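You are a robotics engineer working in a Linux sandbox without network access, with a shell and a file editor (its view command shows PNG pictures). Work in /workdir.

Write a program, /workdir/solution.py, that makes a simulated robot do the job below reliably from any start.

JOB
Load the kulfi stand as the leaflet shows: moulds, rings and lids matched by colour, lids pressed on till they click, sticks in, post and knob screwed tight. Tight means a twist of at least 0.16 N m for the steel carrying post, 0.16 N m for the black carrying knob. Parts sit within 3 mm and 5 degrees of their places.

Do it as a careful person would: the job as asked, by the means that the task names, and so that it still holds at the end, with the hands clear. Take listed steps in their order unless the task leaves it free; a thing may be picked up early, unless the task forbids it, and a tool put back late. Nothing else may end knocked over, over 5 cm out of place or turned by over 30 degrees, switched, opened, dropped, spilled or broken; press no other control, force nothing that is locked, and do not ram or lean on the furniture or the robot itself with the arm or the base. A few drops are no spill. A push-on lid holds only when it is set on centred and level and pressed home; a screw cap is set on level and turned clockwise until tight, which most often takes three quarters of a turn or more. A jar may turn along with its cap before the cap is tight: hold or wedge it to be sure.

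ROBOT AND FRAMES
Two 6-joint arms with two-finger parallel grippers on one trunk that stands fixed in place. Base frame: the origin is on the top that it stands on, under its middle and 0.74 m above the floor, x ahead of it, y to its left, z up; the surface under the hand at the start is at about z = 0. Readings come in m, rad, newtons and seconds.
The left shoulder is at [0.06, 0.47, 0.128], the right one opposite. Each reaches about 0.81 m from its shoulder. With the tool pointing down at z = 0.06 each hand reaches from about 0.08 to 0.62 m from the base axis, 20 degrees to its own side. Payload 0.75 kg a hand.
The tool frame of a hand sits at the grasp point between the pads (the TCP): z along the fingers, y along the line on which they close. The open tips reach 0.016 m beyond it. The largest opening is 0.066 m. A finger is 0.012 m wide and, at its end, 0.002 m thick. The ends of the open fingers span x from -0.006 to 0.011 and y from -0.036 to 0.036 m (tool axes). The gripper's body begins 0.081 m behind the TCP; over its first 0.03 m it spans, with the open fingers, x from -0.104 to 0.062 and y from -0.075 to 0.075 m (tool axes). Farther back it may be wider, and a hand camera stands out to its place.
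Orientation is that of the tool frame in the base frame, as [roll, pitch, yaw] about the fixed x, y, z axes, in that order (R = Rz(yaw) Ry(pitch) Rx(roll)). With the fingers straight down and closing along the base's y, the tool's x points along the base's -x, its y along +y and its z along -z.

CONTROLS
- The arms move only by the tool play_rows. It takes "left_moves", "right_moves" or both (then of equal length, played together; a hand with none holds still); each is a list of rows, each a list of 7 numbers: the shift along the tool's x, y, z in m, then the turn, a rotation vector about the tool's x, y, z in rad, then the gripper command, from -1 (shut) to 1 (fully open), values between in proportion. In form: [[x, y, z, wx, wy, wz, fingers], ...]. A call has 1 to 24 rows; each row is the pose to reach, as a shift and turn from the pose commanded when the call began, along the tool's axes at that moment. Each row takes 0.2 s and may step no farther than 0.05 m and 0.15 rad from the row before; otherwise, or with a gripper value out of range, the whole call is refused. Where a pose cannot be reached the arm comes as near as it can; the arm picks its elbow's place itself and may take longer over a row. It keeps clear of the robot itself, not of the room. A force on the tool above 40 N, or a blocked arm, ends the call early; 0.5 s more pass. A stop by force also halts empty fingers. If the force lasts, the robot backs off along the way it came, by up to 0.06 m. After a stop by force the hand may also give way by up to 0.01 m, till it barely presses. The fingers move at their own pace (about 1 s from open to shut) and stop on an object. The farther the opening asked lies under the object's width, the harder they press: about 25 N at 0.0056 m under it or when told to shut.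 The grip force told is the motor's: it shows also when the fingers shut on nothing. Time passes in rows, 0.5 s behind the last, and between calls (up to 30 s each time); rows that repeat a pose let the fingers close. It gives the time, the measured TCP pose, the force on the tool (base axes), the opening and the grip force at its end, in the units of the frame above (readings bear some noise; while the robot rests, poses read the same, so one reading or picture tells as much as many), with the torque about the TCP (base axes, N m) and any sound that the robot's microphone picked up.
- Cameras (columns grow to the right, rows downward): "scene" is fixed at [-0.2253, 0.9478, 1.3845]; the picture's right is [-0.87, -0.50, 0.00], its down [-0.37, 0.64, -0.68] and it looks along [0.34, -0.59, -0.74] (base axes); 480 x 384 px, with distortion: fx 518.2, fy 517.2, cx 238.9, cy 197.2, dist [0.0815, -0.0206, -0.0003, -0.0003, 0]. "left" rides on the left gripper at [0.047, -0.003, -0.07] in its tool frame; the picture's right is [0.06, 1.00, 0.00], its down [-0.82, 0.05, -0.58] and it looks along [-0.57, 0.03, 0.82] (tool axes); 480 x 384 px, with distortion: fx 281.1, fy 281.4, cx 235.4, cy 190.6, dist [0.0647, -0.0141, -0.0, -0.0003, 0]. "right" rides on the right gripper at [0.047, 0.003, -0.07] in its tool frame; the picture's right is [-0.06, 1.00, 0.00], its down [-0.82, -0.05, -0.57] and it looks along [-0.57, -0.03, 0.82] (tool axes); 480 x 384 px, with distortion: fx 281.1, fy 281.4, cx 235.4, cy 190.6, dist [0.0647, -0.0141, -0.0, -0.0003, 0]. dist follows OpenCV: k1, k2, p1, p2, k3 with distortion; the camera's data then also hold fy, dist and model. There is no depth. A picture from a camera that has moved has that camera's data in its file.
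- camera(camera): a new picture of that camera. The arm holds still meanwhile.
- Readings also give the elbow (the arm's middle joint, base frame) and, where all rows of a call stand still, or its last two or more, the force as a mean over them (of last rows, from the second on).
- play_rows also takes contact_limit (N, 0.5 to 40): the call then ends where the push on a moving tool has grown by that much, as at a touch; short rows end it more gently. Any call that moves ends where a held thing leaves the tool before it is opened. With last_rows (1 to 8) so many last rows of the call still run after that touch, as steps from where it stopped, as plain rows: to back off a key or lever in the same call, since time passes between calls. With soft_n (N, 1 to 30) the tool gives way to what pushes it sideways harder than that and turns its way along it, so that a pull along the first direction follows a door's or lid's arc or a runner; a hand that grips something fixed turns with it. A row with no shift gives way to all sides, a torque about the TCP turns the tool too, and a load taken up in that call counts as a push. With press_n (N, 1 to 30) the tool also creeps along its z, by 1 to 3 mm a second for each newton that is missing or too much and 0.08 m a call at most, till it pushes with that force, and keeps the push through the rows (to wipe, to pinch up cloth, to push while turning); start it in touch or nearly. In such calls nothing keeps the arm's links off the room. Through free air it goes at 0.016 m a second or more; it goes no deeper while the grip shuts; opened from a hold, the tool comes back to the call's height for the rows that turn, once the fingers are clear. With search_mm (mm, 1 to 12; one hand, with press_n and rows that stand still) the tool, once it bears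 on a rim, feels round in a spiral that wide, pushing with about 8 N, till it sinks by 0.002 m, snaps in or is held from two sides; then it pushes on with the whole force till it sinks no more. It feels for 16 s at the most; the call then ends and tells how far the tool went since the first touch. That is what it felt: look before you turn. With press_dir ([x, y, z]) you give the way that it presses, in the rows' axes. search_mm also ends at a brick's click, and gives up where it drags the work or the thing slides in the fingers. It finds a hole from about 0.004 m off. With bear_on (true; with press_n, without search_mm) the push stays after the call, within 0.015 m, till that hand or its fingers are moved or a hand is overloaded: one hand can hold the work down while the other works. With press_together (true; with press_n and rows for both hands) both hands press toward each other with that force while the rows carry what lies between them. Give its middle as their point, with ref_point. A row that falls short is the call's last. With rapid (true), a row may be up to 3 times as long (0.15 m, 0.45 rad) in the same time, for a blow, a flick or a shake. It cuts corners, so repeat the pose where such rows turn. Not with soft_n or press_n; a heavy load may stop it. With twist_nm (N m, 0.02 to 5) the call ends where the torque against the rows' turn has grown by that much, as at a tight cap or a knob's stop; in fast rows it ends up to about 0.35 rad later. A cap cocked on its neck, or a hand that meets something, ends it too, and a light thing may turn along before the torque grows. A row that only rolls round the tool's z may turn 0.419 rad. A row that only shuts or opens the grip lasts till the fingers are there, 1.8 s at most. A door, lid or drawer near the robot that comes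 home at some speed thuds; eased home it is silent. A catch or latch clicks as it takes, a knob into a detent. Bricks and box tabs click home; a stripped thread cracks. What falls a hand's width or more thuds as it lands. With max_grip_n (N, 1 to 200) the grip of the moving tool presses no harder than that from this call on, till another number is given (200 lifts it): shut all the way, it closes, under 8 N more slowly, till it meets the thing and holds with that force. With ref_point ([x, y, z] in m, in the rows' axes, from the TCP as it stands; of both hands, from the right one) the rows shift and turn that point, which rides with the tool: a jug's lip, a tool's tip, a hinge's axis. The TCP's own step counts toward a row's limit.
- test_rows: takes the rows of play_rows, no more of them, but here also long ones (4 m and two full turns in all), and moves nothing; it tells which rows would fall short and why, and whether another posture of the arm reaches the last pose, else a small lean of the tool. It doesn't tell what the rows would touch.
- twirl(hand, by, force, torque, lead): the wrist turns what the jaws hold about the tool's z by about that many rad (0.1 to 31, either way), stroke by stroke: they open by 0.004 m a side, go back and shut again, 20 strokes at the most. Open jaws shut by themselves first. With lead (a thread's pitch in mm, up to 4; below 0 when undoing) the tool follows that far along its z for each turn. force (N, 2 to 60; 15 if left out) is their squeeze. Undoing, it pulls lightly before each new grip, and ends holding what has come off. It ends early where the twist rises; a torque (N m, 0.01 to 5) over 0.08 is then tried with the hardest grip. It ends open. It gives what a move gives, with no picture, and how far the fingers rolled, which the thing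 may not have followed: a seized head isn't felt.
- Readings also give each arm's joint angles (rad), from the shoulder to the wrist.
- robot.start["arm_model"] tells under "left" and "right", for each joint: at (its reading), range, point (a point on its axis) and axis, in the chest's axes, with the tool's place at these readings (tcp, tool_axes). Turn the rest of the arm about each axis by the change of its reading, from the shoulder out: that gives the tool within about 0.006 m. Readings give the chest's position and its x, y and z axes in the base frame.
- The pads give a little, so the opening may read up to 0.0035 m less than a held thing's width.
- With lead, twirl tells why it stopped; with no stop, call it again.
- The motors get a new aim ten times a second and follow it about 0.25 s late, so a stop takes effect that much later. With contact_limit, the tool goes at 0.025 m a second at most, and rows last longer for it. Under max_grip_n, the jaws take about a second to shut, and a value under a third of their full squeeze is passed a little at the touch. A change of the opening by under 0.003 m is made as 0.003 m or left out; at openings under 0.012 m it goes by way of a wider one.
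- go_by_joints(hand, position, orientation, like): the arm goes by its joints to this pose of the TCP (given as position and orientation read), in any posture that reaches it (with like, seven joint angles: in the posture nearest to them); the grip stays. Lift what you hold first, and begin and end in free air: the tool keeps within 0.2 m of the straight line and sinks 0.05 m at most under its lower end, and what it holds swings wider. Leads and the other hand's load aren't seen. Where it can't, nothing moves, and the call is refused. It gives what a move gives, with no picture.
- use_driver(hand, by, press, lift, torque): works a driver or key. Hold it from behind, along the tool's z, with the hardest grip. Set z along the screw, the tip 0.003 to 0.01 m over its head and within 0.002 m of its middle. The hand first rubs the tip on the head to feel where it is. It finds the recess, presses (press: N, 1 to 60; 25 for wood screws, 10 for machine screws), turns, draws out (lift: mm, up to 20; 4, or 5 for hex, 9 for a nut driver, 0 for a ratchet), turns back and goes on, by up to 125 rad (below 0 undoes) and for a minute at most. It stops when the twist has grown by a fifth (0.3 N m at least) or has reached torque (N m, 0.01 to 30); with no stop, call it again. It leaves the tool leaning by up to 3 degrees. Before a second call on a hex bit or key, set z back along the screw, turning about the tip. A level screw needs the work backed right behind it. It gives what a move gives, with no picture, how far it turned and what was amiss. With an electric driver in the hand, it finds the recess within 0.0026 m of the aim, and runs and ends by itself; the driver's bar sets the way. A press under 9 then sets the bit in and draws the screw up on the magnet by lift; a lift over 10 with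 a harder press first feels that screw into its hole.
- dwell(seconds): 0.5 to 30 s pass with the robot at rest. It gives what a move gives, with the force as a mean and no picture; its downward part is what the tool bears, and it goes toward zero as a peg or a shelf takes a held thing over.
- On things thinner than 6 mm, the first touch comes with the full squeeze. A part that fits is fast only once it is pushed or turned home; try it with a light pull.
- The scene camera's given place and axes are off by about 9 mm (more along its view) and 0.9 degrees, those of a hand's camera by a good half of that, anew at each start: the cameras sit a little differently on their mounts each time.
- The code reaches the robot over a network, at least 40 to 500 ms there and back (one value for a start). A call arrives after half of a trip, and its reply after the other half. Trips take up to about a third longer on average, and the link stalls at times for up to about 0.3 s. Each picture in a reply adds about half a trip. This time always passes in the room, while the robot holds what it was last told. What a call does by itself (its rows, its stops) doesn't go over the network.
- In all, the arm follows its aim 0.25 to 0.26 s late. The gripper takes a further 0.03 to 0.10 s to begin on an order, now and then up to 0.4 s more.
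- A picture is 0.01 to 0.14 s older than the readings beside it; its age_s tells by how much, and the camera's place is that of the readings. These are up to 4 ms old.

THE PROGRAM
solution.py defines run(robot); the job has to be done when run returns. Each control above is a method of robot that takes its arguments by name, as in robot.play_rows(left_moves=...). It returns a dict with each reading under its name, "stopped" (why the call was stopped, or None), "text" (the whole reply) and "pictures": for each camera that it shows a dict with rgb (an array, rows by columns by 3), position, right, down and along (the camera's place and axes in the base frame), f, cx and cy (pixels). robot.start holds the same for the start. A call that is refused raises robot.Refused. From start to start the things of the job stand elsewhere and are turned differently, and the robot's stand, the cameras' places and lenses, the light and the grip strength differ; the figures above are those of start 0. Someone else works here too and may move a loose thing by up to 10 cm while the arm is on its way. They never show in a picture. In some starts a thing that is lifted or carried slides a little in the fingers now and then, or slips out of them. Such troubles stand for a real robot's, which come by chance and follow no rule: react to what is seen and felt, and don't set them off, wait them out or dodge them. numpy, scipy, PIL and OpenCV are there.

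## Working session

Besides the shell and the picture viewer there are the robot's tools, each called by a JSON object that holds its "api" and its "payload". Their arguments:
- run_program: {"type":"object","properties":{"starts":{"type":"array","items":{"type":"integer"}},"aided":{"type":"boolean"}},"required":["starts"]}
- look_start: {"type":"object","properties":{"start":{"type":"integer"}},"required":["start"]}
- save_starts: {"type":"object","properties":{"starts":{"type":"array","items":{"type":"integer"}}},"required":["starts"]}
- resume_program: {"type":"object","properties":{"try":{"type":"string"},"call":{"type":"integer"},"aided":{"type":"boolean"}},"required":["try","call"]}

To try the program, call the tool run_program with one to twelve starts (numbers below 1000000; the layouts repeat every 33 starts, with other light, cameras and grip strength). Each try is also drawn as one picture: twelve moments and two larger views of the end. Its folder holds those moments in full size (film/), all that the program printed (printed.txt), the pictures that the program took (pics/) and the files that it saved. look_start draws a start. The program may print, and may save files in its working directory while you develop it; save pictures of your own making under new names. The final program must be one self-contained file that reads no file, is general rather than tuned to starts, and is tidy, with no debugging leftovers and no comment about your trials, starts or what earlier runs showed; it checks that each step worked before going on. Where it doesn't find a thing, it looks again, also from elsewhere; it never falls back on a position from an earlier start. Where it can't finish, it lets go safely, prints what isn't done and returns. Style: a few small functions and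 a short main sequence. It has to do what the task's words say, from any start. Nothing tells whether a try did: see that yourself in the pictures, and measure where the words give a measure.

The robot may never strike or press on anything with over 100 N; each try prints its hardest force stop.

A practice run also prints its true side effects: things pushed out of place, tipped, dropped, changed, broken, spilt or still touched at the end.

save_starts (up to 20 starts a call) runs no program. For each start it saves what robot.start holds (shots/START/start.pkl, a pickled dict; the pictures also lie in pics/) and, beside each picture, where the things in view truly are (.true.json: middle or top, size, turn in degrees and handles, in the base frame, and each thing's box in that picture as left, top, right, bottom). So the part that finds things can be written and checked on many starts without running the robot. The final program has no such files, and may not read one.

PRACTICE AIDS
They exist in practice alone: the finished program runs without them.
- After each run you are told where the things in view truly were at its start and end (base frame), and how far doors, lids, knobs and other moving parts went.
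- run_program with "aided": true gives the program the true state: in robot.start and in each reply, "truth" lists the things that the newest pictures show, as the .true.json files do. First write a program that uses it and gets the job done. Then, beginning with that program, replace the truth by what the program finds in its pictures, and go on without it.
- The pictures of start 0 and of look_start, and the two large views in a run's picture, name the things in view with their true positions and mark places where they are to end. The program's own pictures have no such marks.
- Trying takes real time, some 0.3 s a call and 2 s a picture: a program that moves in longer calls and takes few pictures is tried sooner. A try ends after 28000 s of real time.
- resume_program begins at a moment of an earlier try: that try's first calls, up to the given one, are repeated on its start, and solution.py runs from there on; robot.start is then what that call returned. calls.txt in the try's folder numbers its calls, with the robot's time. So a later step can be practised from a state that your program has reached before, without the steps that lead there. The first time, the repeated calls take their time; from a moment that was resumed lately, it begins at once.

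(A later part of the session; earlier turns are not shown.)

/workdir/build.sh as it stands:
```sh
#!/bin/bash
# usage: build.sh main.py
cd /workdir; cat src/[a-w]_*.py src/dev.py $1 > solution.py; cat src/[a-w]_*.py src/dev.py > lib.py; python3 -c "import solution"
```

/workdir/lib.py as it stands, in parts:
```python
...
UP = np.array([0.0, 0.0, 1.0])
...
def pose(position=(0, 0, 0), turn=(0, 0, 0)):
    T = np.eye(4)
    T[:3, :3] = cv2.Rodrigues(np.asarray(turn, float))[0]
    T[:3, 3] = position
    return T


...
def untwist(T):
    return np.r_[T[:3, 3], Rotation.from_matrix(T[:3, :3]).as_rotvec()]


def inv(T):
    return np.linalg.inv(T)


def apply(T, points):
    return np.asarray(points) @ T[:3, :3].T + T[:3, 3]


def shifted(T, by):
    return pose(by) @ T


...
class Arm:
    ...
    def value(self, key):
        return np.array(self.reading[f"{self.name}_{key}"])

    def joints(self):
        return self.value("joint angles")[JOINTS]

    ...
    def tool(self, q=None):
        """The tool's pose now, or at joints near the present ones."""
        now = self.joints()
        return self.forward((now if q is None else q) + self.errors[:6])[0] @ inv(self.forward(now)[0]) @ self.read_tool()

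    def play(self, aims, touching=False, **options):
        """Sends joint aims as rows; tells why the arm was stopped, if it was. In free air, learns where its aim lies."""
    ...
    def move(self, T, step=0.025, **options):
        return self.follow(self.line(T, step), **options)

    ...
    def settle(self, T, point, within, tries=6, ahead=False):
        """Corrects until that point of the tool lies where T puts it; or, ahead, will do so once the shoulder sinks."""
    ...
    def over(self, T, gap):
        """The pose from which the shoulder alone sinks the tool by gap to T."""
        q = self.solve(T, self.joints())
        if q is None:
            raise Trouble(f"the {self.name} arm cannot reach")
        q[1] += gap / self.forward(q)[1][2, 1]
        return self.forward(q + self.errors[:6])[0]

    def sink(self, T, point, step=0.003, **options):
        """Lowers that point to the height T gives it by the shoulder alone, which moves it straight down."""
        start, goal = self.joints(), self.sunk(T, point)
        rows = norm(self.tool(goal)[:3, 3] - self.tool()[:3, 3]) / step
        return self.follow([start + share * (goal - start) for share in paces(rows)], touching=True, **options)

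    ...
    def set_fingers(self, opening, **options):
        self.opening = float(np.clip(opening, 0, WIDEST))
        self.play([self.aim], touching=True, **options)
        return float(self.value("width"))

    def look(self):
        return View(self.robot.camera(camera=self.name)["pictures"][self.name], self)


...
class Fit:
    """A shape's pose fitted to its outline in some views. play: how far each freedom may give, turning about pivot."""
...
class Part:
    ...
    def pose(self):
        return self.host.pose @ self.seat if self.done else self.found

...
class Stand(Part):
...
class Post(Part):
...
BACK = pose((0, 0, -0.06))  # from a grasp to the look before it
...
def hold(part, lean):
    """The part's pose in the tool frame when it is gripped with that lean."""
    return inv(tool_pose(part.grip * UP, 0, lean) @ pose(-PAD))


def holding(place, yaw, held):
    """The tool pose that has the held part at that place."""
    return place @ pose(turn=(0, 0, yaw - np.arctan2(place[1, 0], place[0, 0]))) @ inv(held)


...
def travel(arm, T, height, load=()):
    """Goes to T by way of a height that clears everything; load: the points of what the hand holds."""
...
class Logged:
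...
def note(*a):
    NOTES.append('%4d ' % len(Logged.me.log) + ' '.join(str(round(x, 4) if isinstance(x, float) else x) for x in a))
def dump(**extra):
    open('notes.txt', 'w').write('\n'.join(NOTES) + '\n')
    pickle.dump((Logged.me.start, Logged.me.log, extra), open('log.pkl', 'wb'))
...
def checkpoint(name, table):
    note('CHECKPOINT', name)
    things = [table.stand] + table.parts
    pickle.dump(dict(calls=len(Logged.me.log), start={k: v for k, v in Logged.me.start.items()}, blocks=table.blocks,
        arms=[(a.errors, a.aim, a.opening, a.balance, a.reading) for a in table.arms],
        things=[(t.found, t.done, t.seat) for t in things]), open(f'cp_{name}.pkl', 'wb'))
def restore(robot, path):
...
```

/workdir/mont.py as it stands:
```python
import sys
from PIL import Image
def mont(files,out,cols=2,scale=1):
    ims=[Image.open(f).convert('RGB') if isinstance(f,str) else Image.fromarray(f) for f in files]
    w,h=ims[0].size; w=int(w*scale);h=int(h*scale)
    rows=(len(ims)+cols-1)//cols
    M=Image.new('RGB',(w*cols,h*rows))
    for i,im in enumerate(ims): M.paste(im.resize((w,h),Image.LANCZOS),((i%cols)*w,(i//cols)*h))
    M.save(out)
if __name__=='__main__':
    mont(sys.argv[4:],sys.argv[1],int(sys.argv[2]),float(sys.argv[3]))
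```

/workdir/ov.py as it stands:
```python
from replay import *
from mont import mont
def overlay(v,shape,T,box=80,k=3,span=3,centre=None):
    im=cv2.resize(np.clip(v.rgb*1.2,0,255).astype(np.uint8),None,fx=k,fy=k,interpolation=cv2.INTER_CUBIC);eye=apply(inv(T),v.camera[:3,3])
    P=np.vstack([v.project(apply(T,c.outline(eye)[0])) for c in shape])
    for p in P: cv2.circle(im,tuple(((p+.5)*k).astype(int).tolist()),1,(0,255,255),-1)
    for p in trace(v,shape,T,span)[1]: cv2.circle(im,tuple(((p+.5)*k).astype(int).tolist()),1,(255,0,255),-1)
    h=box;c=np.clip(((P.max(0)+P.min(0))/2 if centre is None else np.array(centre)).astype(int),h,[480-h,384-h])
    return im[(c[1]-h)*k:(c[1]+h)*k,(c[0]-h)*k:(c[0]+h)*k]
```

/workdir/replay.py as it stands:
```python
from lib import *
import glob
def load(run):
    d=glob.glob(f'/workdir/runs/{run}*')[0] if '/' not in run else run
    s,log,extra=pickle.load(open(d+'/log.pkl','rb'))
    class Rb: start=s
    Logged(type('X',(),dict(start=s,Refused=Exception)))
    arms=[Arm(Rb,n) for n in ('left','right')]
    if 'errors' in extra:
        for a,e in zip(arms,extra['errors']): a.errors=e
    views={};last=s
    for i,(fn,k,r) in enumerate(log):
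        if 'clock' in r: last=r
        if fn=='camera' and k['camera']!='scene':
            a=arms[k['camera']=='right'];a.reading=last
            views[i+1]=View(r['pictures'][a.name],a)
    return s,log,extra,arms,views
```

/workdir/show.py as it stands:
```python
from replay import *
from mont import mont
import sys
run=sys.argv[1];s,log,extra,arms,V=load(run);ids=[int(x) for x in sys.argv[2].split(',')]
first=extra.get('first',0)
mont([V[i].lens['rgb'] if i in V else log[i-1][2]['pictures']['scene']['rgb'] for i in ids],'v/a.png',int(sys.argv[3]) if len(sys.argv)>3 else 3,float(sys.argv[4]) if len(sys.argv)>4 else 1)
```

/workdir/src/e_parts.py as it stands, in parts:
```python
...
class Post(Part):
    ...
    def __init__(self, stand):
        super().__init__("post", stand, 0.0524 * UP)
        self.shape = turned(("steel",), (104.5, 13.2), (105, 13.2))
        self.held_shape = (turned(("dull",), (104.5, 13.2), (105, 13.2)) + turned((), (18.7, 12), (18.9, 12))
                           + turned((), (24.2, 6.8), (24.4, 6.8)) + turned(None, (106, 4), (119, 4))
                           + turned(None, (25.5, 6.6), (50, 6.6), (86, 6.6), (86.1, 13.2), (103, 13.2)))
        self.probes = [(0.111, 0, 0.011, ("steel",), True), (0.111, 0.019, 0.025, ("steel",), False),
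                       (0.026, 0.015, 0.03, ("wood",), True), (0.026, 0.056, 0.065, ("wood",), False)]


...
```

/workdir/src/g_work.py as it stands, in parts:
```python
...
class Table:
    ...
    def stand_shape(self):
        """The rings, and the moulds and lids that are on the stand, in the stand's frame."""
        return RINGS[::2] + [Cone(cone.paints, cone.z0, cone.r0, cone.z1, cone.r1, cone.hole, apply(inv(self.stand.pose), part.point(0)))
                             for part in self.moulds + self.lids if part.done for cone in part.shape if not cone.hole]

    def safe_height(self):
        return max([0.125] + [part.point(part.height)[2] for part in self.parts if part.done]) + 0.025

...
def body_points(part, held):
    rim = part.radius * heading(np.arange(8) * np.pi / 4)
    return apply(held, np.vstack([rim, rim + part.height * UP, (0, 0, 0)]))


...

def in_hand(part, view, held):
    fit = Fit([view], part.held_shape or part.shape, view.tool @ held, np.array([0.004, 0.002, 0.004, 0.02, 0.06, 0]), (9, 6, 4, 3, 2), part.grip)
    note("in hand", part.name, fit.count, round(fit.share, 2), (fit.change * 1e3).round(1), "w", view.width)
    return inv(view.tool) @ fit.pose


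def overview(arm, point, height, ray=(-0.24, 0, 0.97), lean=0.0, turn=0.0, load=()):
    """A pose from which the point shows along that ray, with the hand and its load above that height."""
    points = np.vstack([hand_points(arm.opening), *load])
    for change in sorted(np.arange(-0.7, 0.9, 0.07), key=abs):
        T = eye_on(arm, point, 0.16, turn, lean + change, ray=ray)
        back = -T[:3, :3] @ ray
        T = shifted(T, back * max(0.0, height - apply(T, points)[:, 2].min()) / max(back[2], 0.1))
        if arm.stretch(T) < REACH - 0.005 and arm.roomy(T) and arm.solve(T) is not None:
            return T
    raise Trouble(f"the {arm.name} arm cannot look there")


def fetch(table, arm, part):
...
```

{"api": "resume_program", "payload": {"try": "015_start4", "call": 213}}

```text
start 4: the program ran to its end; ended at 681 s after 6 calls; force stops 0; side effects: none; picture: runs/016_start4/film.png
truly, at the start (base frame, m): kulfi stand middle [0.279, 0.042, 0.034], turned 179.0 degrees; red kulfi mould middle [0.31, 0.251, 0.054], turned -102.0 degrees; kulfi stick middle [0.362, -0.154, 0.051], turned -87.0 degrees; yellow kulfi mould middle [0.019, 0.29, 0.048], turned -106.0 degrees; kulfi stick middle [0.365, -0.209, 0.051], turned -87.0 degrees; green kulfi mould middle [0.384, 0.235, 0.054], turned -102.0 degrees; kulfi stick middle [0.368, -0.264, 0.051], turned -87.0 degrees; blue kulfi mould middle [0.107, 0.216, 0.048], turned -56.0 degrees; kulfi stick middle [0.421, -0.151, 0.051], turned -87.0 degrees; orange kulfi mould middle [0.327, 0.329, 0.054], turned -102.0 degrees; kulfi stick middle [0.424, -0.206, 0.051], turned -87.0 degrees; purple kulfi mould middle [0.401, 0.313, 0.054], turned -102.0 degrees; kulfi stick middle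 [0.427, -0.261, 0.051], turned -87.0 degrees; red mould lid middle [0.241, -0.224, 0.007], turned -96.0 degrees; yellow mould lid middle [0.029, -0.168, 0.007], turned 152.0 degrees; green mould lid middle [0.142, -0.115, 0.007], turned -107.0 degrees
truly, at the end (base frame, m): kulfi stand middle [0.277, 0.042, 0.034], turned 177.0 degrees; red kulfi mould middle [0.209, 0.046, 0.056], turned -133.0 degrees; kulfi stick middle [0.362, -0.154, 0.051], turned -87.0 degrees; yellow kulfi mould middle [0.24, -0.015, 0.056], turned -54.0 degrees; kulfi stick middle [0.365, -0.209, 0.051], turned -87.0 degrees; green kulfi mould middle [0.308, -0.017, 0.056], turned -132.0 degrees; kulfi stick middle [0.368, -0.264, 0.051], turned -87.0 degrees; blue kulfi mould middle [0.344, 0.039, 0.056], turned -52.0 degrees; orange kulfi mould middle [0.314, 0.1, 0.056], turned -131.0 degrees; purple kulfi mould middle [0.245, 0.102, 0.056], turned -140.0 degrees; red mould lid middle [0.241, -0.224, 0.007], turned -96.0 degrees; yellow mould lid middle [0.029, -0.168, 0.007], turned 152.0 degrees; green mould lid middle [0.142, -0.115, 0.007], turned -107.0 degrees; blue mould lid middle [0.128, -0.328, 0.007], turned -13.0 degrees; orange mould lid middle [0.253, -0.15, 0.007], turned -176.0 degrees; purple mould lid middle [0.13, -0.191, 0.007], turned -104.0 degrees
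```

```bash
cd /workdir; grep -v calib $(ls -d runs/*|tail -1)/notes.txt | tr -s ' '
```

```text
 1 ! twirl the grip shut on nothing {'fingers rolled': 5.934, 'strokes': 3}
 1 ({'fingers rolled': 5.934, 'strokes': 3}, 'the grip shut on nothing', [0.06, 0.06, -0.03], [1.5, -1.7, 2.4], 0.0182) 564.5 [0.2813 0.041 0.1239]
 2 stand 63 0.36 [ 2.8 -0.2 -0.3 -1.7 1.1 -20.7] [ 0.2814 0.042 -0.0002]
 2 measure post 2 0.12 [ 2.9 1.3 1.8 -0. 0. 0. ] [0.2784 0.0407 0.0539]
 3 ! twirl the grip shut on nothing {'fingers rolled': 1.588, 'strokes': 5}
 3 ({'fingers rolled': 1.588, 'strokes': 5}, 'the grip shut on nothing', [0.03, -0.02, 0.0], [0.2, -1.5, 1.5], 0.0133) 647.1 [0.2808 0.0421 0.1136]
 4 stand 61 0.43 [-0.6 -0. -0. 1.4 2.1 -4.4] [ 0.282 0.042 -0.0002]
 4 measure post 3 0.3 [-2.9 1.4 -1.1 -0. -0. -0. ] [0.2846 0.0405 0.0511]
 5 ! twirl the twist at the wrist rose to the torque asked for {'fingers rolled': 2.932, 'strokes': 4}
 5 ({'fingers rolled': 2.932, 'strokes': 4}, 'the twist at the wrist rose to the torque asked for', [-0.08, 0.04, -0.07], [0.0, 0.4, -1.1], 0.0423) 680.3 [0.2815 0.0437 0.1112]
 6 stand 71 0.34 [ 0.3 0.6 0.2 -1.2 1.2 3.7] [ 0.2817 0.0414 -0.0001]
 6 measure post 14 0.34 [-0.7 -0.7 2.5 0. 0. 0. ] [0.2822 0.0421 0.0548]
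```

```bash
cd /workdir; cat > ex/m9.py <<'E'
def tr(*names):
    t=Logged.me.log[-1][2].get('truth',[]); t=t['things'] if isinstance(t,dict) else t
    return [(x['name'][-5:],x['centre'],x['yaw'],x['tilt'],{k:v for k,v in x.items() if k not in ('name','centre','yaw','tilt','size','box','foot_top_z')}) for x in t if any(n in x['name'] for n in names)]
def run(robot):
    robot = Logged(robot)
    table = restore(robot, '/workdir/runs/015_start4/cp_post_over.pkl')
    held,yaw,seat=pickle.load(open('/workdir/runs/015_start4/held.pkl','rb'))
    L, R = arms = table.arms
    try:
        part=table.post; foot=held[:3,3]; T=holding(seat,yaw,held)
        st=lambda: ((L.tool()@held)[:3,3]-seat[:3,3])*1e3
        for z in (8,3):
            L.sink(shifted(T,z*1e-3*UP),foot); note('sunk',z,st(),L.value('contact_force'))
        L.look(); note(tr('post','stand'))
        def roll(to,**o):
            a=L.aim.copy(); n=int(abs(to-a[5])/0.4)+1
            return L.play([a+np.r_[0,0,0,0,0,(to-a[5])*(i+1)/n] for i in range(n)],touching=True,**o)
        for stroke in range(4):
            while L.aim[5]<2.8:
                s=roll(min(2.81,L.aim[5]+1.4)); note(s,'roll',L.joints()[5],'lag',round((L.aim-L.joints())[5]*1e3),L.value('torque'),st(),L.value('width'))
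                L.look(); note('     ',tr('post','stand'))
            L.set_fingers(0.036); roll(-2.8); L.set_fingers(0); L.look(); note('regrip',st(),tr('post','stand'))
    finally:
        dump(errors=[a.errors for a in arms])
E
./build.sh ex/m9.py
```

```text
(no output)
```

{"api": "resume_program", "payload": {"try": "015_start4", "call": 203, "aided": true}}

```text
start 4: the program ran to its end; ended at 409 s after 49 calls; force stops 0; side effects: none; picture: runs/017_start4/film.png
truly, at the start (base frame, m): kulfi stand middle [0.279, 0.042, 0.034], turned 179.0 degrees; red kulfi mould middle [0.31, 0.251, 0.054], turned -102.0 degrees; kulfi stick middle [0.362, -0.154, 0.051], turned -87.0 degrees; yellow kulfi mould middle [0.019, 0.29, 0.048], turned -106.0 degrees; kulfi stick middle [0.365, -0.209, 0.051], turned -87.0 degrees; green kulfi mould middle [0.384, 0.235, 0.054], turned -102.0 degrees; kulfi stick middle [0.368, -0.264, 0.051], turned -87.0 degrees; blue kulfi mould middle [0.107, 0.216, 0.048], turned -56.0 degrees; kulfi stick middle [0.421, -0.151, 0.051], turned -87.0 degrees; orange kulfi mould middle [0.327, 0.329, 0.054], turned -102.0 degrees; kulfi stick middle [0.424, -0.206, 0.051], turned -87.0 degrees; purple kulfi mould middle [0.401, 0.313, 0.054], turned -102.0 degrees; kulfi stick middle [0.427, -0.261, 0.051], turned -87.0 degrees; red mould lid middle [0.241, -0.224, 0.007], turned -96.0 degrees; yellow mould lid middle [0.029, -0.168, 0.007], turned 152.0 degrees; green mould lid middle [0.142, -0.115, 0.007], turned -107.0 degrees
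truly, at the end (base frame, m): kulfi stand middle [0.282, 0.06, 0.034], turned -166.0 degrees; red kulfi mould middle [0.216, 0.044, 0.056], turned -116.0 degrees; kulfi stick middle [0.362, -0.154, 0.051], turned -87.0 degrees; yellow kulfi mould middle [0.264, -0.005, 0.056], turned -40.0 degrees; kulfi stick middle [0.365, -0.209, 0.051], turned -87.0 degrees; green kulfi mould middle [0.329, 0.012, 0.056], turned -115.0 degrees; kulfi stick middle [0.368, -0.264, 0.051], turned -87.0 degrees; blue kulfi mould middle [0.347, 0.077, 0.056], turned -35.0 degrees; orange kulfi mould middle [0.3, 0.127, 0.056], turned -114.0 degrees; purple kulfi mould middle [0.234, 0.109, 0.056], turned -122.0 degrees; kulfi stick middle [0.427, -0.261, 0.051], turned -87.0 degrees; red mould lid middle [0.241, -0.224, 0.007], turned -96.0 degrees; yellow mould lid middle [0.029, -0.168, 0.007], turned 152.0 degrees; green mould lid middle [0.142, -0.115, 0.007], turned -107.0 degrees; blue mould lid middle [0.128, -0.328, 0.007], turned -13.0 degrees; orange mould lid middle [0.253, -0.15, 0.007], turned -176.0 degrees
```

```bash
cd /workdir; grep -v calib $(ls -d runs/*|tail -1)/notes.txt | tr -s ' '
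```

```text
 1 sunk 8 [ 1.126 -4.0415 23.846 ] [ 0.1 0.6 15. ]
 2 sunk 3 [ 0.7804 -3.4484 18.5692] [-2.2 5.1 13.8]
 3 [('stand', [0.279, 0.042, 0.034], 179.0, 0, {})]
 4 None roll 1.401 lag 22 [-0.02 -0.07 -0.24] [0.2603 0.8141 8.9632] 0.0255
 5 [('stand', [0.279, 0.042, 0.034], 179.0, 0, {})]
 6 None roll 2.791 lag 19 [-0.03 -0.13 -0.33] [-2.6101 -0.6981 5.2695] 0.0252
 7 [('stand', [0.279, 0.042, 0.034], 179.0, 0, {})]
 11 regrip [-3.0498 0.2547 -0.4589] [('stand', [0.279, 0.042, 0.034], 179.0, 0, {})]
 12 None roll -1.428 lag 28 [ 0.11 -0.04 -0.52] [-8.777 -4.2081 -1.1442] 0.0231
 13 [('stand', [0.279, 0.042, 0.034], 179.0, 0, {})]
 14 ! play_rows stopped in row 4 (left hand): the held thing left the tool; the commanded pose is now the measured one {}
 14 stopped in row 4 (left hand): the held thing left the tool; the commanded pose is now the measured one roll -0.016 lag 0 [ 0.05 0.07 -0.03] [ 9.6883 -0.4559 0.5739] 0.0
 15 [('stand', [0.283, 0.068, 0.034], -169.0, 0, {})]
 16 None roll 1.372 lag 12 [-0.01 -0.15 -0.03] [14.5043 1.7241 0.5744] 0.0
 17 [('stand', [0.283, 0.068, 0.034], -169.0, 0, {})]
 18 None roll 2.77 lag 14 [ 0.12 0.08 -0.1 ] [25.2452 4.3807 1.2954] 0.0
 19 [('stand', [0.283, 0.068, 0.034], -169.0, 0, {})]
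 20 None roll 2.803 lag 7 [-0.11 -0.02 -0.05] [ 8.8895 2.2319 -0.4636] 0.0
 21 [('stand', [0.283, 0.068, 0.034], -169.0, 0, {})]
 25 regrip [-5.4135 -1.5184 1.7465] [('stand', [0.282, 0.06, 0.034], -166.0, 0, {})]
 26 None roll -1.41 lag 10 [-0.01 0.04 -0.06] [ 4.4859 -2.9829 2.0016] 0.0
 27 [('stand', [0.282, 0.06, 0.034], -166.0, 0, {})]
 28 None roll -0.014 lag 14 [-0.03 0.05 -0.05] [ 6.2755 -1.6217 2.1906] 0.0
 29 [('stand', [0.282, 0.06, 0.034], -166.0, 0, {})]
 30 None roll 1.388 lag 12 [ 0.04 0.1 -0.05] [ 5.9766 -1.3175 2.089 ] 0.0
 31 [('stand', [0.282, 0.06, 0.034], -166.0, 0, {})]
 32 None roll 2.789 lag 11 [ 0.02 0.09 -0.05] [ 5.589 -2.3589 1.7024] 0.0
 33 [('stand', [0.282, 0.06, 0.034], -166.0, 0, {})]
 37 regrip [8.4299 1.2681 1.1553] [('stand', [0.282, 0.06, 0.034], -166.0, 0, {})]
 38 None roll -1.41 lag 10 [ 0.05 0.08 -0.02] [10.2705 -1.2348 1.6846] 0.0
 39 [('stand', [0.282, 0.06, 0.034], -166.0, 0, {})]
 40 None roll -0.014 lag 14 [ 0.04 0.06 -0.06] [ 9.8614 -0.2116 1.7745] 0.0
 41 [('stand', [0.282, 0.06, 0.034], -166.0, 0, {})]
 42 None roll 1.386 lag 14 [-0.01 -0.04 -0.08] [8.1494 1.8083 1.852 ] 0.0
 43 [('stand', [0.282, 0.06, 0.034], -166.0, 0, {})]
 44 None roll 2.789 lag 11 [-0.04 0. -0.08] [7.7839 0.5562 1.9642] 0.0
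 45 [('stand', [0.282, 0.06, 0.034], -166.0, 0, {})]
 49 regrip [ 8.0188 -1.1247 0.7889] [('stand', [0.282, 0.06, 0.034], -166.0, 0, {})]
```

```bash
cd /workdir; python3 show.py 017 3,5,7,11,13,15,17,25 4 1; python3 - <<'E'
import pickle
s,log,extra=pickle.load(open('runs/017_start4/log.pkl','rb'))
s2,log2,extra=pickle.load(open('runs/015_start4/log.pkl','rb'))
print({k:s[k] for k in s if k.startswith('left') or k=='clock'}); print({k:v for k,v in log2[11][2].items() if k.startswith('left') or k=='clock'})
print(log[0][1]); print(log2[13][1])
E
```

```text
{'clock': 0.0, 'left_position': [0.2765, 0.0839, 0.2724], 'left_orientation': [3.124, -0.011, 3.135], 'left_contact_force': [0.1, 0.5, 0.0], 'left_torque': [0.03, -0.01, 0.02], 'left_width': 0.0661, 'left_finger_force': 0.0, 'left_joint angles': [1.059, 0.347, 0.0, 0.944, 0.0, 1.871, 1.052], 'left_elbow': [0.1379, 0.332, 0.3902]}
{'clock': 340.7, 'left_position': [0.2814, 0.0449, 0.1694], 'left_orientation': [3.131, 0.01, 2.065], 'left_contact_force': [4.2, -9.0, 0.0], 'left_torque': [0.09, -0.02, -0.04], 'left_width': 0.0248, 'left_finger_force': 24.1, 'left_joint angles': [1.094, 0.424, 0.0, 1.175, -0.01, 1.534, 0.019], 'left_elbow': [0.1412, 0.3119, 0.3771], "left joints allow a turn about the tool's z of": [2.967, -2.967]}
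{'left_moves': [[-0.0007949365026928279, -9.192046322065162e-05, 0.013415935835492554, -0.0006672965855676574, 0.027907601647185122, 0.00015160609593020094, -1.0], [-0.0009061052825333343, -0.00011025940101222487, 0.016300973596398205, -0.000811444366389447, 0.03393629648837326, 0.00018424098388257468, -1.0], [-0.000999927042066473, -0.00012818781632017995, 0.019186716296493184, -0.0009556012775352634, 0.03996543060075183, 0.0002168781028577106, -1.0], [-0.00107639681861936, -0.0001457050197669063, 0.022073058934916595, -0.0010997672748116968, 0.045995002076053185, 0.0002495174301313688, -1.0], [-0.0011355102922652044, -0.0001628103371075218, 0.024959896470072657, -0.0012439423137492888, 0.05202500899038197, 0.00028215894290347293, -1.0], [-0.0011585572413674028, -0.00017120833193129403, 0.02640346798827936, -0.0013160332098692508, 0.055040175131707864, 0.0002984805117056183, -1.0]]}
{'left_moves': [[-0.0007891483120208709, -9.102743935501811e-05, 0.013277094182455207, -0.0006603587653628773, 0.02761744253586902, 0.00015003538595377311, -1.0], [-0.0008911245584087152, -0.00010763670087721167, 0.01588434385064713, -0.0007906296475509823, 0.03306575863622613, 0.00017952854560553602, -1.0], [-0.0009789334112549758, -0.00012391075418977104, 0.01849218165190533, -0.0009209079920412108, 0.03851443373134333, 0.0002090235300996398, -1.0], [-0.0010525711162073653, -0.0001398490883023351, 0.02110053008920465, -0.0010511937662529699, 0.0439634664149181, 0.00023852032267394362, -1.0], [-0.00108407473220129, -0.0001476922037324524, 0.02240487157087606, -0.0011163394292724813, 0.0466881164100531, 0.0002532693917389674, -1.0]]}
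```

View /workdir/v/a.png

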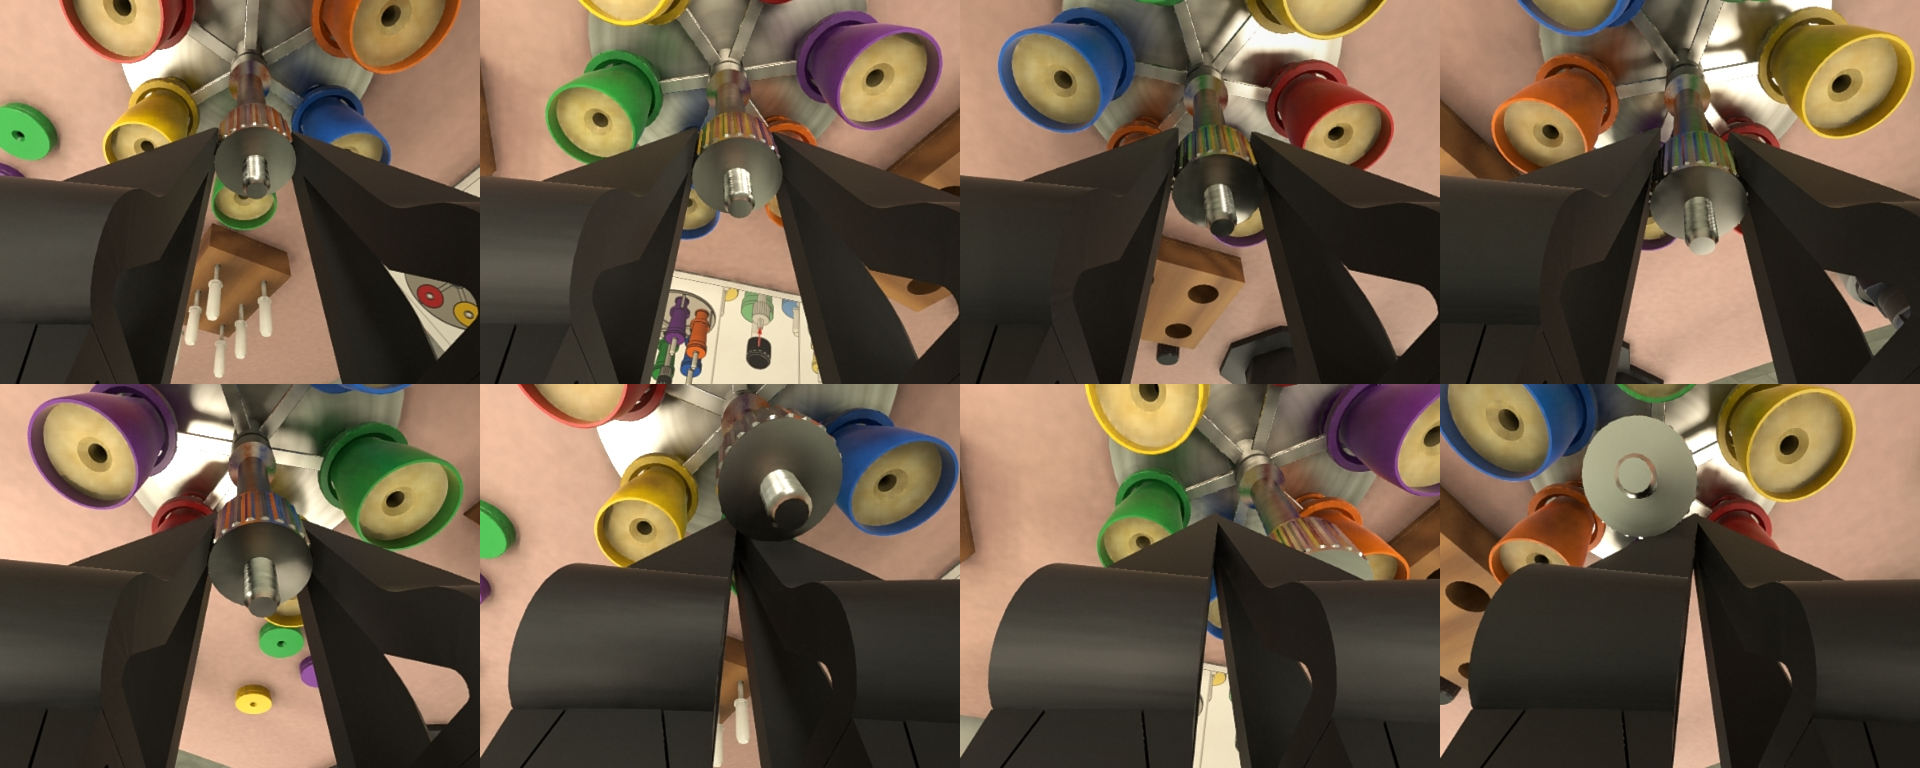

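```bash
cd /workdir; python3 - <<'E'
from sf import *
s,log,extra,arms,V=load('017')
held,yaw,seat=pickle.load(open('/workdir/runs/015_start4/held.pkl','rb'))
post=Post(Stand(np.eye(4)))
for i in (3,5,7,11,13):
    v=V[i]
    f=max((Fit([v],post.held_shape,v.tool@held@pose((dx,0,dz)),np.array([.004,.002,.004,.02,.06,0]),(8,6,4,3,2),0.094) for dz in (-.012,-.006,0,.006) for dx in (-.004,0,.004)),key=lambda f:f.count)
    h=inv(v.tool)@f.pose
    print(i,f.count,'grip pt in tool',apply(h,.094*UP)*1e3,'axis in tool',h[:3,2],'foot-seat',(f.pose[:3,3]-seat[:3,3])*1e3,'axis',f.pose[:3,2],'tool z',v.tool[:3,2])
print(apply(held,.094*UP)*1e3)
E
diff <(head -203 runs/015_start4/calls.txt) <(head -203 runs/017_start4/calls.txt) | head; head -5 runs/017_start4/calls.txt; sed -n 200,206p runs/017_start4/calls.txt; ls runs/017_start4/pics | head -5;  ls runs/015_start4/pics | head -5; cat runs/017_start4/printed.txt | head
```

```text
3 76 grip pt in tool [ 0.41   -0.0167 16.291 ] axis in tool [-0.0359 -0.0117 -0.9993] foot-seat [-0.2941  0.2865  7.8889] axis [ 0.0042 -0.0102  0.9999] tool z [ 0.0021 -0.027  -0.9996]
5 72 grip pt in tool [0.89   0.0591 6.3695] axis in tool [-0.0006  0.0001 -1.    ] foot-seat [-0.3929 -0.1105  7.977 ] axis [0.0063 0.0063 1.    ] tool z [-0.0057 -0.006  -1.    ]
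7 69 grip pt in tool [-2.0097  0.0106  2.9652] axis in tool [-0.0106  0.0181 -0.9998] foot-seat [ 0.0489 -0.3422  7.7845] axis [-0.0082  0.0106  0.9999] tool z [-0.011  -0.0022 -0.9999]
11 66 grip pt in tool [-2.1236  0.0389 -2.7833] axis in tool [-0.0362  0.0132 -0.9993] foot-seat [ 0.14   -0.2921  7.9693] axis [-0.0191  0.0068  0.9998] tool z [-0.0162  0.0085 -0.9998]
13 61 grip pt in tool [ 7.2663 -0.5584 -5.2474] axis in tool [-0.0131 -0.0162 -0.9998] foot-seat [-0.0714  0.2079  9.5498] axis [0.0019 0.0022 1.    ] tool z [-0.0219  0.0038 -0.9998]
[-0.2667 -0.0091  5.628 ]
1 2.9 s play_rows
2 6.0 s play_rows
3 6.3 s camera
4 9.0 s play_rows
5 9.3 s camera
200 338.0 s play_rows
201 338.4 s camera
202 340.7 s play_rows
203 341.0 s camera
204 343.2 s play_rows
205 345.7 s play_rows
206 346.0 s camera
242_left.json
242_left.png
245_left.json
245_left.png
247_left.json
227_left.json
227_left.png
229_left.json
229_left.png
231_left.json
```

```bash
cd /workdir
python3 - <<'E'
s=open('src/g_work.py').read()
a=s.index("def in_hand"); b=s.index("def overview")
s=s[:a]+'''def in_hand(part, view, held):
    play = np.array([0.004, 0.002, 0.004, 0.02, 0.06, 0])
    fit = max((Fit([view], part.held_shape or part.shape, view.tool @ held @ pose(-slid * UP), play, (9, 6, 4, 3, 2), part.grip)
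               for slid in (0, -0.005, 0.006, 0.012)), key=lambda fit: fit.count)
    note("in hand", part.name, fit.count, round(fit.share, 2), (untwist(pose(-part.grip*UP)@inv(view.tool@held)@fit.pose@pose(part.grip*UP)) * 1e3).round(1), "w", view.width)
    return inv(view.tool) @ fit.pose


'''+s[b:]
open('src/g_work.py','w').write(s)
s=open('src/e_parts.py').read()
s=s.replace("stand, 0.0524 * UP","stand, 0.0555 * UP")
open('src/e_parts.py','w').write(s)
E
cat > ex/m8.py <<'E'
def stand_fit(table, view):
    fit = Fit([view], table.stand_shape(), table.stand.pose, np.array([.004,.004,.0005,.002,.002,.04]))
    note('stand', fit.count, round(fit.share,2), (fit.change*1e3).round(1), fit.pose[:3,3]); return fit.pose
def run(robot):
    robot = Logged(robot)
    table = restore(robot, '/workdir/runs/010_start4/cp_moulds.pkl')
    L, R = arms = table.arms
    for m in table.moulds: m.seat[2,3]=0.0085
    try:
        global PAD
        PAD=np.array([0,0,0.008])
        part=table.post
        held, yaw = fetch(table, L, part); yaw+=2.7
        load=[body_points(part, held)]
        seat=part.host.pose@part.seat
        T=holding(seat, yaw, held)
        travel(L, shifted(T,0.05*UP), table.safe_height(), load)
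        v=L.look(); held=in_hand(part,v,held); seat=stand_fit(table,v)@part.seat
        T=holding(seat, yaw, held); foot=held[:3,3]
        L.move(L.over(shifted(T,0.010*UP),0.012),0.01)
        st=lambda: ((L.tool()@held)[:3,3]-seat[:3,3])*1e3
        v=L.look(); held=in_hand(part,v,held); seat=stand_fit(table,v)@part.seat
        T=holding(seat, yaw, held); foot=held[:3,3]
        note('over',st(),L.settle(shifted(T,0.010*UP),foot,0.0008,ahead=True)*1e3, st())
        for z in (6,2):
            L.sink(shifted(T,z*1e-3*UP),foot); note('sunk',z,st(),L.value('contact_force'))
        def roll(to,**o):
            a=L.aim.copy(); n=int(abs(to-a[5])/0.4)+1
            return L.play([a+np.r_[0,0,0,0,0,(to-a[5])*(i+1)/n] for i in range(n)],touching=True,**o)
        def see():
            nonlocal held
            v=L.look(); held=in_hand(part,v,held); note('    foot',st(),'axis',(v.tool@held)[:3,2]); stand_fit(table,v)
        see(); tight=0
        for stroke in range(3):
            k=0
            while L.aim[5]>-2.8 and tight<3:
                s=roll(max(-2.81,L.aim[5]-0.35)); note(s,'roll',L.joints()[5],'lag',round((L.aim-L.joints())[5]*1e3),L.value('torque'),L.value('contact_force'),st(),L.value('width'))
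                k+=1; tight+=L.value('torque')[2]>0.25
                if k%5==0: see()
            see()
            if tight>=3: break
            L.set_fingers(0.038); roll(2.7); T=holding(seat,yaw,hold(part,0)); L.settle(T,PAD,0.001); L.set_fingers(0); held=inv(L.tool())@pose(seat[:3,3],(0,0,yaw)); see()
        L.set_fingers(0.045); L.move(L.tool()@BACK); L.look()
        part.done=True; checkpoint('post',table)
    finally:
        dump(errors=[a.errors for a in arms])
E
./build.sh ex/m8.py
```

```text
(no output)
```

{"api": "resume_program", "payload": {"try": "010_start4", "call": 190}}

```text
start 4: the program ran to its end; ended at 444 s after 102 calls; force stops 0; side effects: none; picture: runs/018_start4/film.png
truly, at the start (base frame, m): kulfi stand middle [0.279, 0.042, 0.034], turned 179.0 degrees; red kulfi mould middle [0.31, 0.251, 0.054], turned -102.0 degrees; kulfi stick middle [0.362, -0.154, 0.051], turned -87.0 degrees; yellow kulfi mould middle [0.019, 0.29, 0.048], turned -106.0 degrees; kulfi stick middle [0.365, -0.209, 0.051], turned -87.0 degrees; green kulfi mould middle [0.384, 0.235, 0.054], turned -102.0 degrees; kulfi stick middle [0.368, -0.264, 0.051], turned -87.0 degrees; blue kulfi mould middle [0.107, 0.216, 0.048], turned -56.0 degrees; kulfi stick middle [0.421, -0.151, 0.051], turned -87.0 degrees; orange kulfi mould middle [0.327, 0.329, 0.054], turned -102.0 degrees; kulfi stick middle [0.424, -0.206, 0.051], turned -87.0 degrees; purple kulfi mould middle [0.401, 0.313, 0.054], turned -102.0 degrees; kulfi stick middle [0.427, -0.261, 0.051], turned -87.0 degrees; red mould lid middle [0.241, -0.224, 0.007], turned -96.0 degrees; yellow mould lid middle [0.029, -0.168, 0.007], turned 152.0 degrees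; green mould lid middle [0.142, -0.115, 0.007], turned -107.0 degrees
truly, at the end (base frame, m): kulfi stand middle [0.279, 0.042, 0.034], turned 179.0 degrees; red kulfi mould middle [0.211, 0.044, 0.056], turned -132.0 degrees; kulfi stick middle [0.362, -0.154, 0.051], turned -87.0 degrees; yellow kulfi mould middle [0.244, -0.016, 0.056], turned -52.0 degrees; kulfi stick middle [0.365, -0.209, 0.051], turned -87.0 degrees; green kulfi mould middle [0.312, -0.017, 0.056], turned -131.0 degrees; kulfi stick middle [0.368, -0.264, 0.051], turned -87.0 degrees; blue kulfi mould middle [0.347, 0.04, 0.056], turned -51.0 degrees; kulfi stick middle [0.421, -0.151, 0.051], turned -87.0 degrees; orange kulfi mould middle [0.315, 0.101, 0.056], turned -130.0 degrees; purple kulfi mould middle [0.246, 0.101, 0.056], turned -139.0 degrees; red mould lid middle [0.241, -0.224, 0.007], turned -96.0 degrees; yellow mould lid middle [0.029, -0.168, 0.007], turned 152.0 degrees; green mould lid middle [0.142, -0.115, 0.007], turned -107.0 degrees; blue mould lid middle [0.128, -0.328, 0.007], turned -13.0 degrees; orange mould lid middle [0.253, -0.15, 0.007], turned -176.0 degrees
```

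```bash
cd /workdir; grep -v calib $(ls -d runs/*|tail -1)/notes.txt | tr -s ' '
```

```text
 2 measure post 46 0.96 [ 1. 0.2 6.7 0. -0. -0. ] [0.416 0.4542 0.0067]
 2 plan post cost 0.0 lean 0.0 turns -0.0 -0.0
 4 measure post 43 0.9 [-0.1 0.2 0.9 0. 0. 0. ] [0.4159 0.4544 0.0076]
 5 pre [-0.0976 -0.4186 0.1902]
 6 at [0.6216 1.0419 0.6385]
 7 grip 0.0248 24.1
 9 in hand post 77 0.93 [ 0.1 -1.1 2.1 4.8 1.9 -0. ] w 0.0248
 12 in hand post 67 0.81 [ 0.2 -0.1 -2.6 -4.5 0.1 0. ] w 0.0248
 12 stand 138 0.54 [ 0.7 -0.2 -1. 0. 0.4 0.2] [ 0.2836 0.0419 -0.0009]
 14 in hand post 71 0.86 [ -1.9 -0.3 2.2 2.9 -18.6 0. ] w 0.0248
 14 stand 135 0.54 [ 0.8 -0.1 -0.9 0.3 -0.3 -1.1] [ 0.2835 0.0418 -0.0008]
 15 over [-0.0327 -0.8 23.501 ] [ 0.5277 -0.4008 -0. ] [ 0.2006 -1.002 23.5158]
 16 sunk 6 [-0.757 2.021 5.7918] [-2.6 4.4 0.6]
 17 sunk 2 [-0.86 2.0171 5.6921] [-0.8 0.4 8.6]
 18 in hand post 68 0.82 [ 0.1 0. -0.1 -8.1 17.6 0. ] w 0.0248
 18 foot [-0.0608 0.5148 5.5305] axis [-0.0026 -0.008 1. ]
 18 stand 113 0.48 [ 0.9 -0.3 -0.9 0.6 -0.2 0.6] [ 0.2834 0.042 -0.0008]
 19 None roll 2.384 lag -11 [ 0.09 -0.02 0.07] [-4.1 5. 2.7] [0.1238 0.2939 5.5449] 0.0248
 20 None roll 2.037 lag -14 [-0.15 -0.2 0.08] [-4.4 8.8 0.7] [-0.0478 0.2941 5.4385] 0.0248
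 21 None roll 1.686 lag -13 [-0.01 -0.02 0.11] [-3.4 5.9 2.1] [-0.2709 0.1185 5.3398] 0.0248
 22 None roll 1.339 lag -16 [0.29 0.01 0.07] [-1.7 2.3 3.7] [-0.5655 0.0372 5.2435] 0.0248
 23 None roll 0.983 lag -10 [ 0.08 -0.05 0.09] [-4.6 6.2 2.2] [-1.1042 -0.1423 4.9506] 0.0248
 24 in hand post 70 0.82 [ 1.7 0.4 -1.9 -6.1 7.8 0. ] w 0.0248
 24 foot [-0.2095 -0.4353 3.0965] axis [0.0092 0.0022 1. ]
 24 stand 100 0.47 [ 0.5 0.2 -0.6 -0.2 2.7 1.8] [ 0.2838 0.0415 -0.0005]
 25 None roll 0.637 lag -14 [ 0.29 -0.05 0.09] [-1.2 1.5 3.3] [-0.4871 -0.7357 3.0023] 0.0248
 26 None roll 0.284 lag -11 [ 0.12 -0.05 0.08] [-1.2 2. 3.9] [-0.8937 -0.7763 2.9069] 0.0248
 27 None roll -0.066 lag -11 [ 0.21 -0.08 0.09] [-2.2 2.3 4.2] [-1.4177 -0.9044 2.8132] 0.0248
 28 None roll -0.415 lag -12 [ 0.06 -0.17 0.09] [-2.4 3. 3.9] [-1.834 -0.614 2.7134] 0.0248
 29 None roll -0.759 lag -18 [-0.16 -0.19 0.06] [-2.9 3.4 2. ] [-1.8725 -0.1935 3.0155] 0.0248
 30 in hand post 74 0.88 [-0.4 -0.1 0.6 13.7 0.6 0. ] w 0.0248
 30 foot [-0.5667 -0.1007 3.5887] axis [-0.0003 -0.0106 0.9999]
 30 stand 102 0.44 [ 0.5 0.4 -0.8 -1. 0.7 -3.4] [ 0.2837 0.0412 -0.0006]
 31 None roll -1.112 lag -15 [-0.11 -0.24 0.09] [-2.8 3.8 2.8] [-0.9758 -0.2847 3.4738] 0.0248
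 32 None roll -1.463 lag -14 [ 0.02 -0.16 0.08] [-3.6 3.9 3.2] [-1.1733 -0.2196 3.472 ] 0.0248
 33 None roll -1.812 lag -15 [ 0.03 -0.09 0.09] [-3.6 4.6 3.6] [-1.4717 -0.0108 3.3687] 0.0248
 34 None roll -2.161 lag -16 [ 0.06 -0.08 0.1 ] [-2.9 3.5 5.2] [-1.6485 0.2655 3.2655] 0.0248
 35 None roll -2.512 lag -15 [ 0.15 -0.01 0.1 ] [-1.3 3. 5.9] [-1.7715 0.3452 2.9638] 0.0248
 36 in hand post 71 0.86 [ 0.4 -0.1 -0.4 -3.8 17.9 0. ] w 0.0248
 36 foot [-0.4368 0.2062 2.5854] axis [-0.0141 0.0005 0.9999]
 36 stand 104 0.44 [ 0.6 -0.2 -1. 0.1 0.6 1.7] [ 0.2836 0.0418 -0.0009]
 37 None roll -2.794 lag -16 [ 0.09 -0.05 0.1 ] [-1.5 3.1 4.4] [-0.5721 0.1491 2.5963] 0.0248
 38 in hand post 66 0.8 [ -1.6 -0.2 1.6 -1.3 -15.9 -0. ] w 0.0248
 38 foot [-0.3299 0.3449 4.241 ] axis [ 0.0001 -0.0065 1. ]
 38 stand 92 0.38 [ 0.6 -0.1 -1.1 -1.3 0.6 3.6] [ 0.2836 0.0418 -0.001 ]
 43 in hand post 73 0.87 [-0.1 0.3 4.1 -4.7 -5.9 -0. ] w 0.0248
 43 foot [0.0834 0.4126 4.1022] axis [-0.0051 -0.005 1. ]
 43 stand 108 0.47 [ 0.5 -0. -0.7 0.6 -0.4 0.7] [ 0.2838 0.0417 -0.0005]
 44 None roll 2.379 lag -8 [0.15 0.06 0.06] [ 2.8 -7.6 0.4] [0.0574 0.1367 4.0056] 0.0248
 45 None roll 2.035 lag -14 [0.18 0.05 0.07] [ 1.3 -4.1 0.7] [-0.0463 -0.2955 4.008 ] 0.0248
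 46 None roll 1.682 lag -11 [ 0.01 -0.02 0.1 ] [ 0.2 -1.2 -1.7] [-0.4216 -0.5067 4.0089] 0.0248
 47 None roll 1.335 lag -14 [0.14 0.11 0.09] [ 2.6 -5.5 -0.1] [-0.5828 -0.5387 3.9109] 0.0248
 48 None roll 0.981 lag -10 [0.19 0.07 0.1 ] [ 3.4 -7.8 0.3] [-0.9892 -0.5997 3.8154] 0.0248
 49 in hand post 69 0.81 [ 1.7 0.3 -1.9 1.5 9.2 -0. ] w 0.0248
 49 foot [-0.1342 -0.2616 1.8987] axis [0.0106 0.003 0.9999]
 49 stand 111 0.5 [ 0.6 0.3 -0.7 -0.1 2.9 0.5] [ 0.2837 0.0414 -0.0006]
 50 None roll 0.63 lag -9 [ 0.2 -0.12 0.07] [ 2.3 -5.8 0.4] [-0.4413 -0.4888 1.9021] 0.0248
 51 None roll 0.284 lag -13 [ 0.07 -0.05 0.12] [ 1. -5.9 -0.4] [-0.5706 -0.6381 1.9049] 0.0248
 52 None roll -0.068 lag -11 [0.13 0.02 0.1 ] [ 2.8 -7.2 -0.5] [-0.7779 -0.7485 1.8082] 0.0248
 53 None roll -0.419 lag -10 [ 0.01 -0.18 0.05] [ 1.2 -5. 0.8] [-1.2506 -0.5864 1.8098] 0.0248
 54 None roll -0.764 lag -15 [-0.15 -0.15 0.07] [ 0.3 -2.8 -2.8] [-1.7278 -0.2611 1.7105] 0.0248
 55 in hand post 73 0.87 [-0.2 0. 0.2 7.9 3. -0. ] w 0.0248
 55 foot [-0.8501 0.0178 1.8812] axis [-0.0025 -0.0122 0.9999]
 55 stand 105 0.46 [ 0.7 0.5 -0.7 -0.8 0.6 -4.4] [ 0.2836 0.0412 -0.0005]
 56 None roll -1.112 lag -17 [-0.21 -0.12 0.09] [ 0.3 -2.5 -2.3] [-0.8624 0.0106 1.8662] 0.0248
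 57 None roll -1.468 lag -11 [-0.07 -0.1 0.08] [ 1.4 -4.6 -0.4] [-1.228 -0.0453 1.6676] 0.0248
 58 None roll -1.815 lag -14 [-0.06 -0.21 0.08] [ 1.2 -1.8 -1.6] [-1.394 0.0541 1.6656] 0.0248
 59 None roll -2.166 lag -13 [-0.08 -0.21 0.05] [-1.4 0.3 -4.7] [-1.4012 0.3287 1.5608] 0.0248
 60 None roll -2.522 lag -7 [-0.04 0.05 0.06] [ 2.6 -5.3 -0.7] [-1.5398 0.3869 1.5589] 0.0248
 61 in hand post 75 0.9 [ 0.1 -0.1 -0.1 -5.1 9.7 0. ] w 0.0248
 61 foot [-0.5847 0.513 1.4285] axis [-0.0171 0.0025 0.9999]
 61 stand 93 0.4 [ 1. -0.2 -1.1 0.5 0.9 1.3] [ 0.2833 0.0419 -0.0009]
 62 None roll -2.8 lag -10 [ 0.19 -0.11 0.07] [ 3.9 -7.8 0.3] [-0.6076 0.3976 1.3282] 0.0248
 63 in hand post 69 0.82 [-0. -0. -0. -1.9 -1. -0. ] w 0.0248
 63 foot [-0.5114 0.6033 1.2957] axis [-0.0155 0.0056 0.9999]
 63 stand 83 0.34 [ 0.7 -0.2 -1. -1.2 0.5 2.5] [ 0.2836 0.0419 -0.0008]
 71 in hand post 68 0.82 [-0.3 0.3 3.4 -4.2 -7.3 -0. ] w 0.0248
 71 foot [0.0806 0.3761 3.3625] axis [-0.0048 -0.0072 1. ]
 71 stand 103 0.48 [ 0.5 -0.4 -0.7 0.9 -0.5 0.1] [ 0.2838 0.0421 -0.0005]
 72 None roll 2.382 lag -8 [-0.04 -0.32 0.08] [-3.5 7.1 0.1] [0.031 0.095 3.2618] 0.0248
 73 None roll 2.033 lag -9 [-0.2 -0.24 0.12] [-5.9 8.1 0.4] [-0.2927 -0.1537 3.2505] 0.0248
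 74 None roll 1.684 lag -10 [ 0.11 -0.06 0.08] [-3. 6.1 -0.1] [-0.7007 -0.0078 3.1335] 0.0248
 75 None roll 1.333 lag -9 [-0.09 -0.01 0.1 ] [-3.7 6.1 0.6] [-1.0448 -0.2403 3.1274] 0.0248
 76 None roll 0.986 lag -12 [ 0.11 -0.06 0.07] [-1.8 4.3 1.7] [-1.3968 -0.2445 3.1231] 0.0248
 77 in hand post 70 0.83 [ 1.7 0.3 -2.1 -1.4 2.5 -0. ] w 0.0248
 77 foot [ 0.1058 -0.249 1.0206] axis [0.0107 0.0004 0.9999]
 77 stand 104 0.49 [ 0.6 -0.2 -0.7 0.1 3.4 -0.5] [ 0.2836 0.0418 -0.0005]
 78 None roll 0.635 lag -11 [ 0.09 -0.09 0.08] [-4.5 7.8 0.9] [-0.2974 -0.5438 0.7087] 0.0248
 79 None roll 0.286 lag -12 [ 0.03 -0.13 0.09] [-4.8 9. -0.2] [-0.9646 -0.6618 0.7011] 0.0248
 80 None roll -0.061 lag -15 [ 0.06 -0.15 0.1 ] [-5.4 8.4 -0.6] [-1.4811 -0.6813 0.7025] 0.0248
 81 None roll -0.414 lag -12 [ 0.16 -0.08 0.1 ] [-3.9 6.6 0.4] [-2.061 -0.6768 1.1131] 0.0248
 82 None roll -0.764 lag -12 [ 0.04 -0.15 0.07] [-3. 5.9 -0.1] [-2.5739 -0.2787 1.0248] 0.0248
 83 in hand post 72 0.88 [ -1.8 -0.4 1.8 22.9 -10.6 0. ] w 0.0248
 83 foot [-0.5853 -0.0349 2.8014] axis [0.0017 0.0023 1. ]
 83 stand 114 0.49 [ 0.9 0.5 -0.5 -1.3 0.9 -2.4] [ 0.2833 0.0412 -0.0004]
 84 None roll -1.112 lag -14 [ 0.16 -0.01 0.08] [-2.6 2.7 0.4] [-1.023 -0.307 2.7262] 0.0248
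 85 None roll -1.463 lag -13 [0.23 0.07 0.08] [-1.2 2.9 0.1] [-1.3469 -0.5643 2.2404] 0.0248
 86 None roll -1.817 lag -9 [ 0.15 -0.03 0.08] [-0.9 0.9 1.3] [-1.7277 -0.455 2.1532] 0.0248
 87 None roll -2.162 lag -14 [0.35 0.03 0.08] [-0.2 -1.9 3.8] [-2.0524 -0.0878 2.0664] 0.0248
 88 None roll -2.512 lag -14 [ 0.29 -0.02 0.09] [ 1.2 -2.6 4.7] [-2.3685 0.3732 2.3612] 0.0248
 89 in hand post 71 0.87 [ 0.2 -0. -0.2 -11.2 19.6 0. ] w 0.0248
 89 foot [-0.363 0.5678 2.1649] axis [ 0.0016 -0.0051 1. ]
 89 stand 108 0.47 [ 0.8 -0.1 -0.8 0.5 1. 0.7] [ 0.2834 0.0418 -0.0007]
 90 None roll -2.8 lag -10 [ 0.02 -0.23 0.09] [-3.9 7.6 0.9] [-0.3648 0.2537 2.1652] 0.0248
 91 in hand post 69 0.84 [-0. 0. 0.1 -4.1 1.6 -0. ] w 0.0248
 91 foot [-0.007 0.3778 2.27 ] axis [-0.0005 -0.0062 1. ]
 91 stand 86 0.35 [ 0.8 -0.4 -1.3 -1.4 0.8 3.3] [ 0.2835 0.0421 -0.0012]
 99 in hand post 66 0.79 [ 0.1 0.3 1.6 -5.7 -4.6 -0. ] w 0.0248
 99 foot [0.2284 0.5048 1.6194] axis [-0.0057 -0.003 1. ]
 99 stand 99 0.45 [ 0.6 -0.2 -0.8 0.6 -0.5 0.3] [ 0.2837 0.0419 -0.0006]
 102 CHECKPOINT post
```

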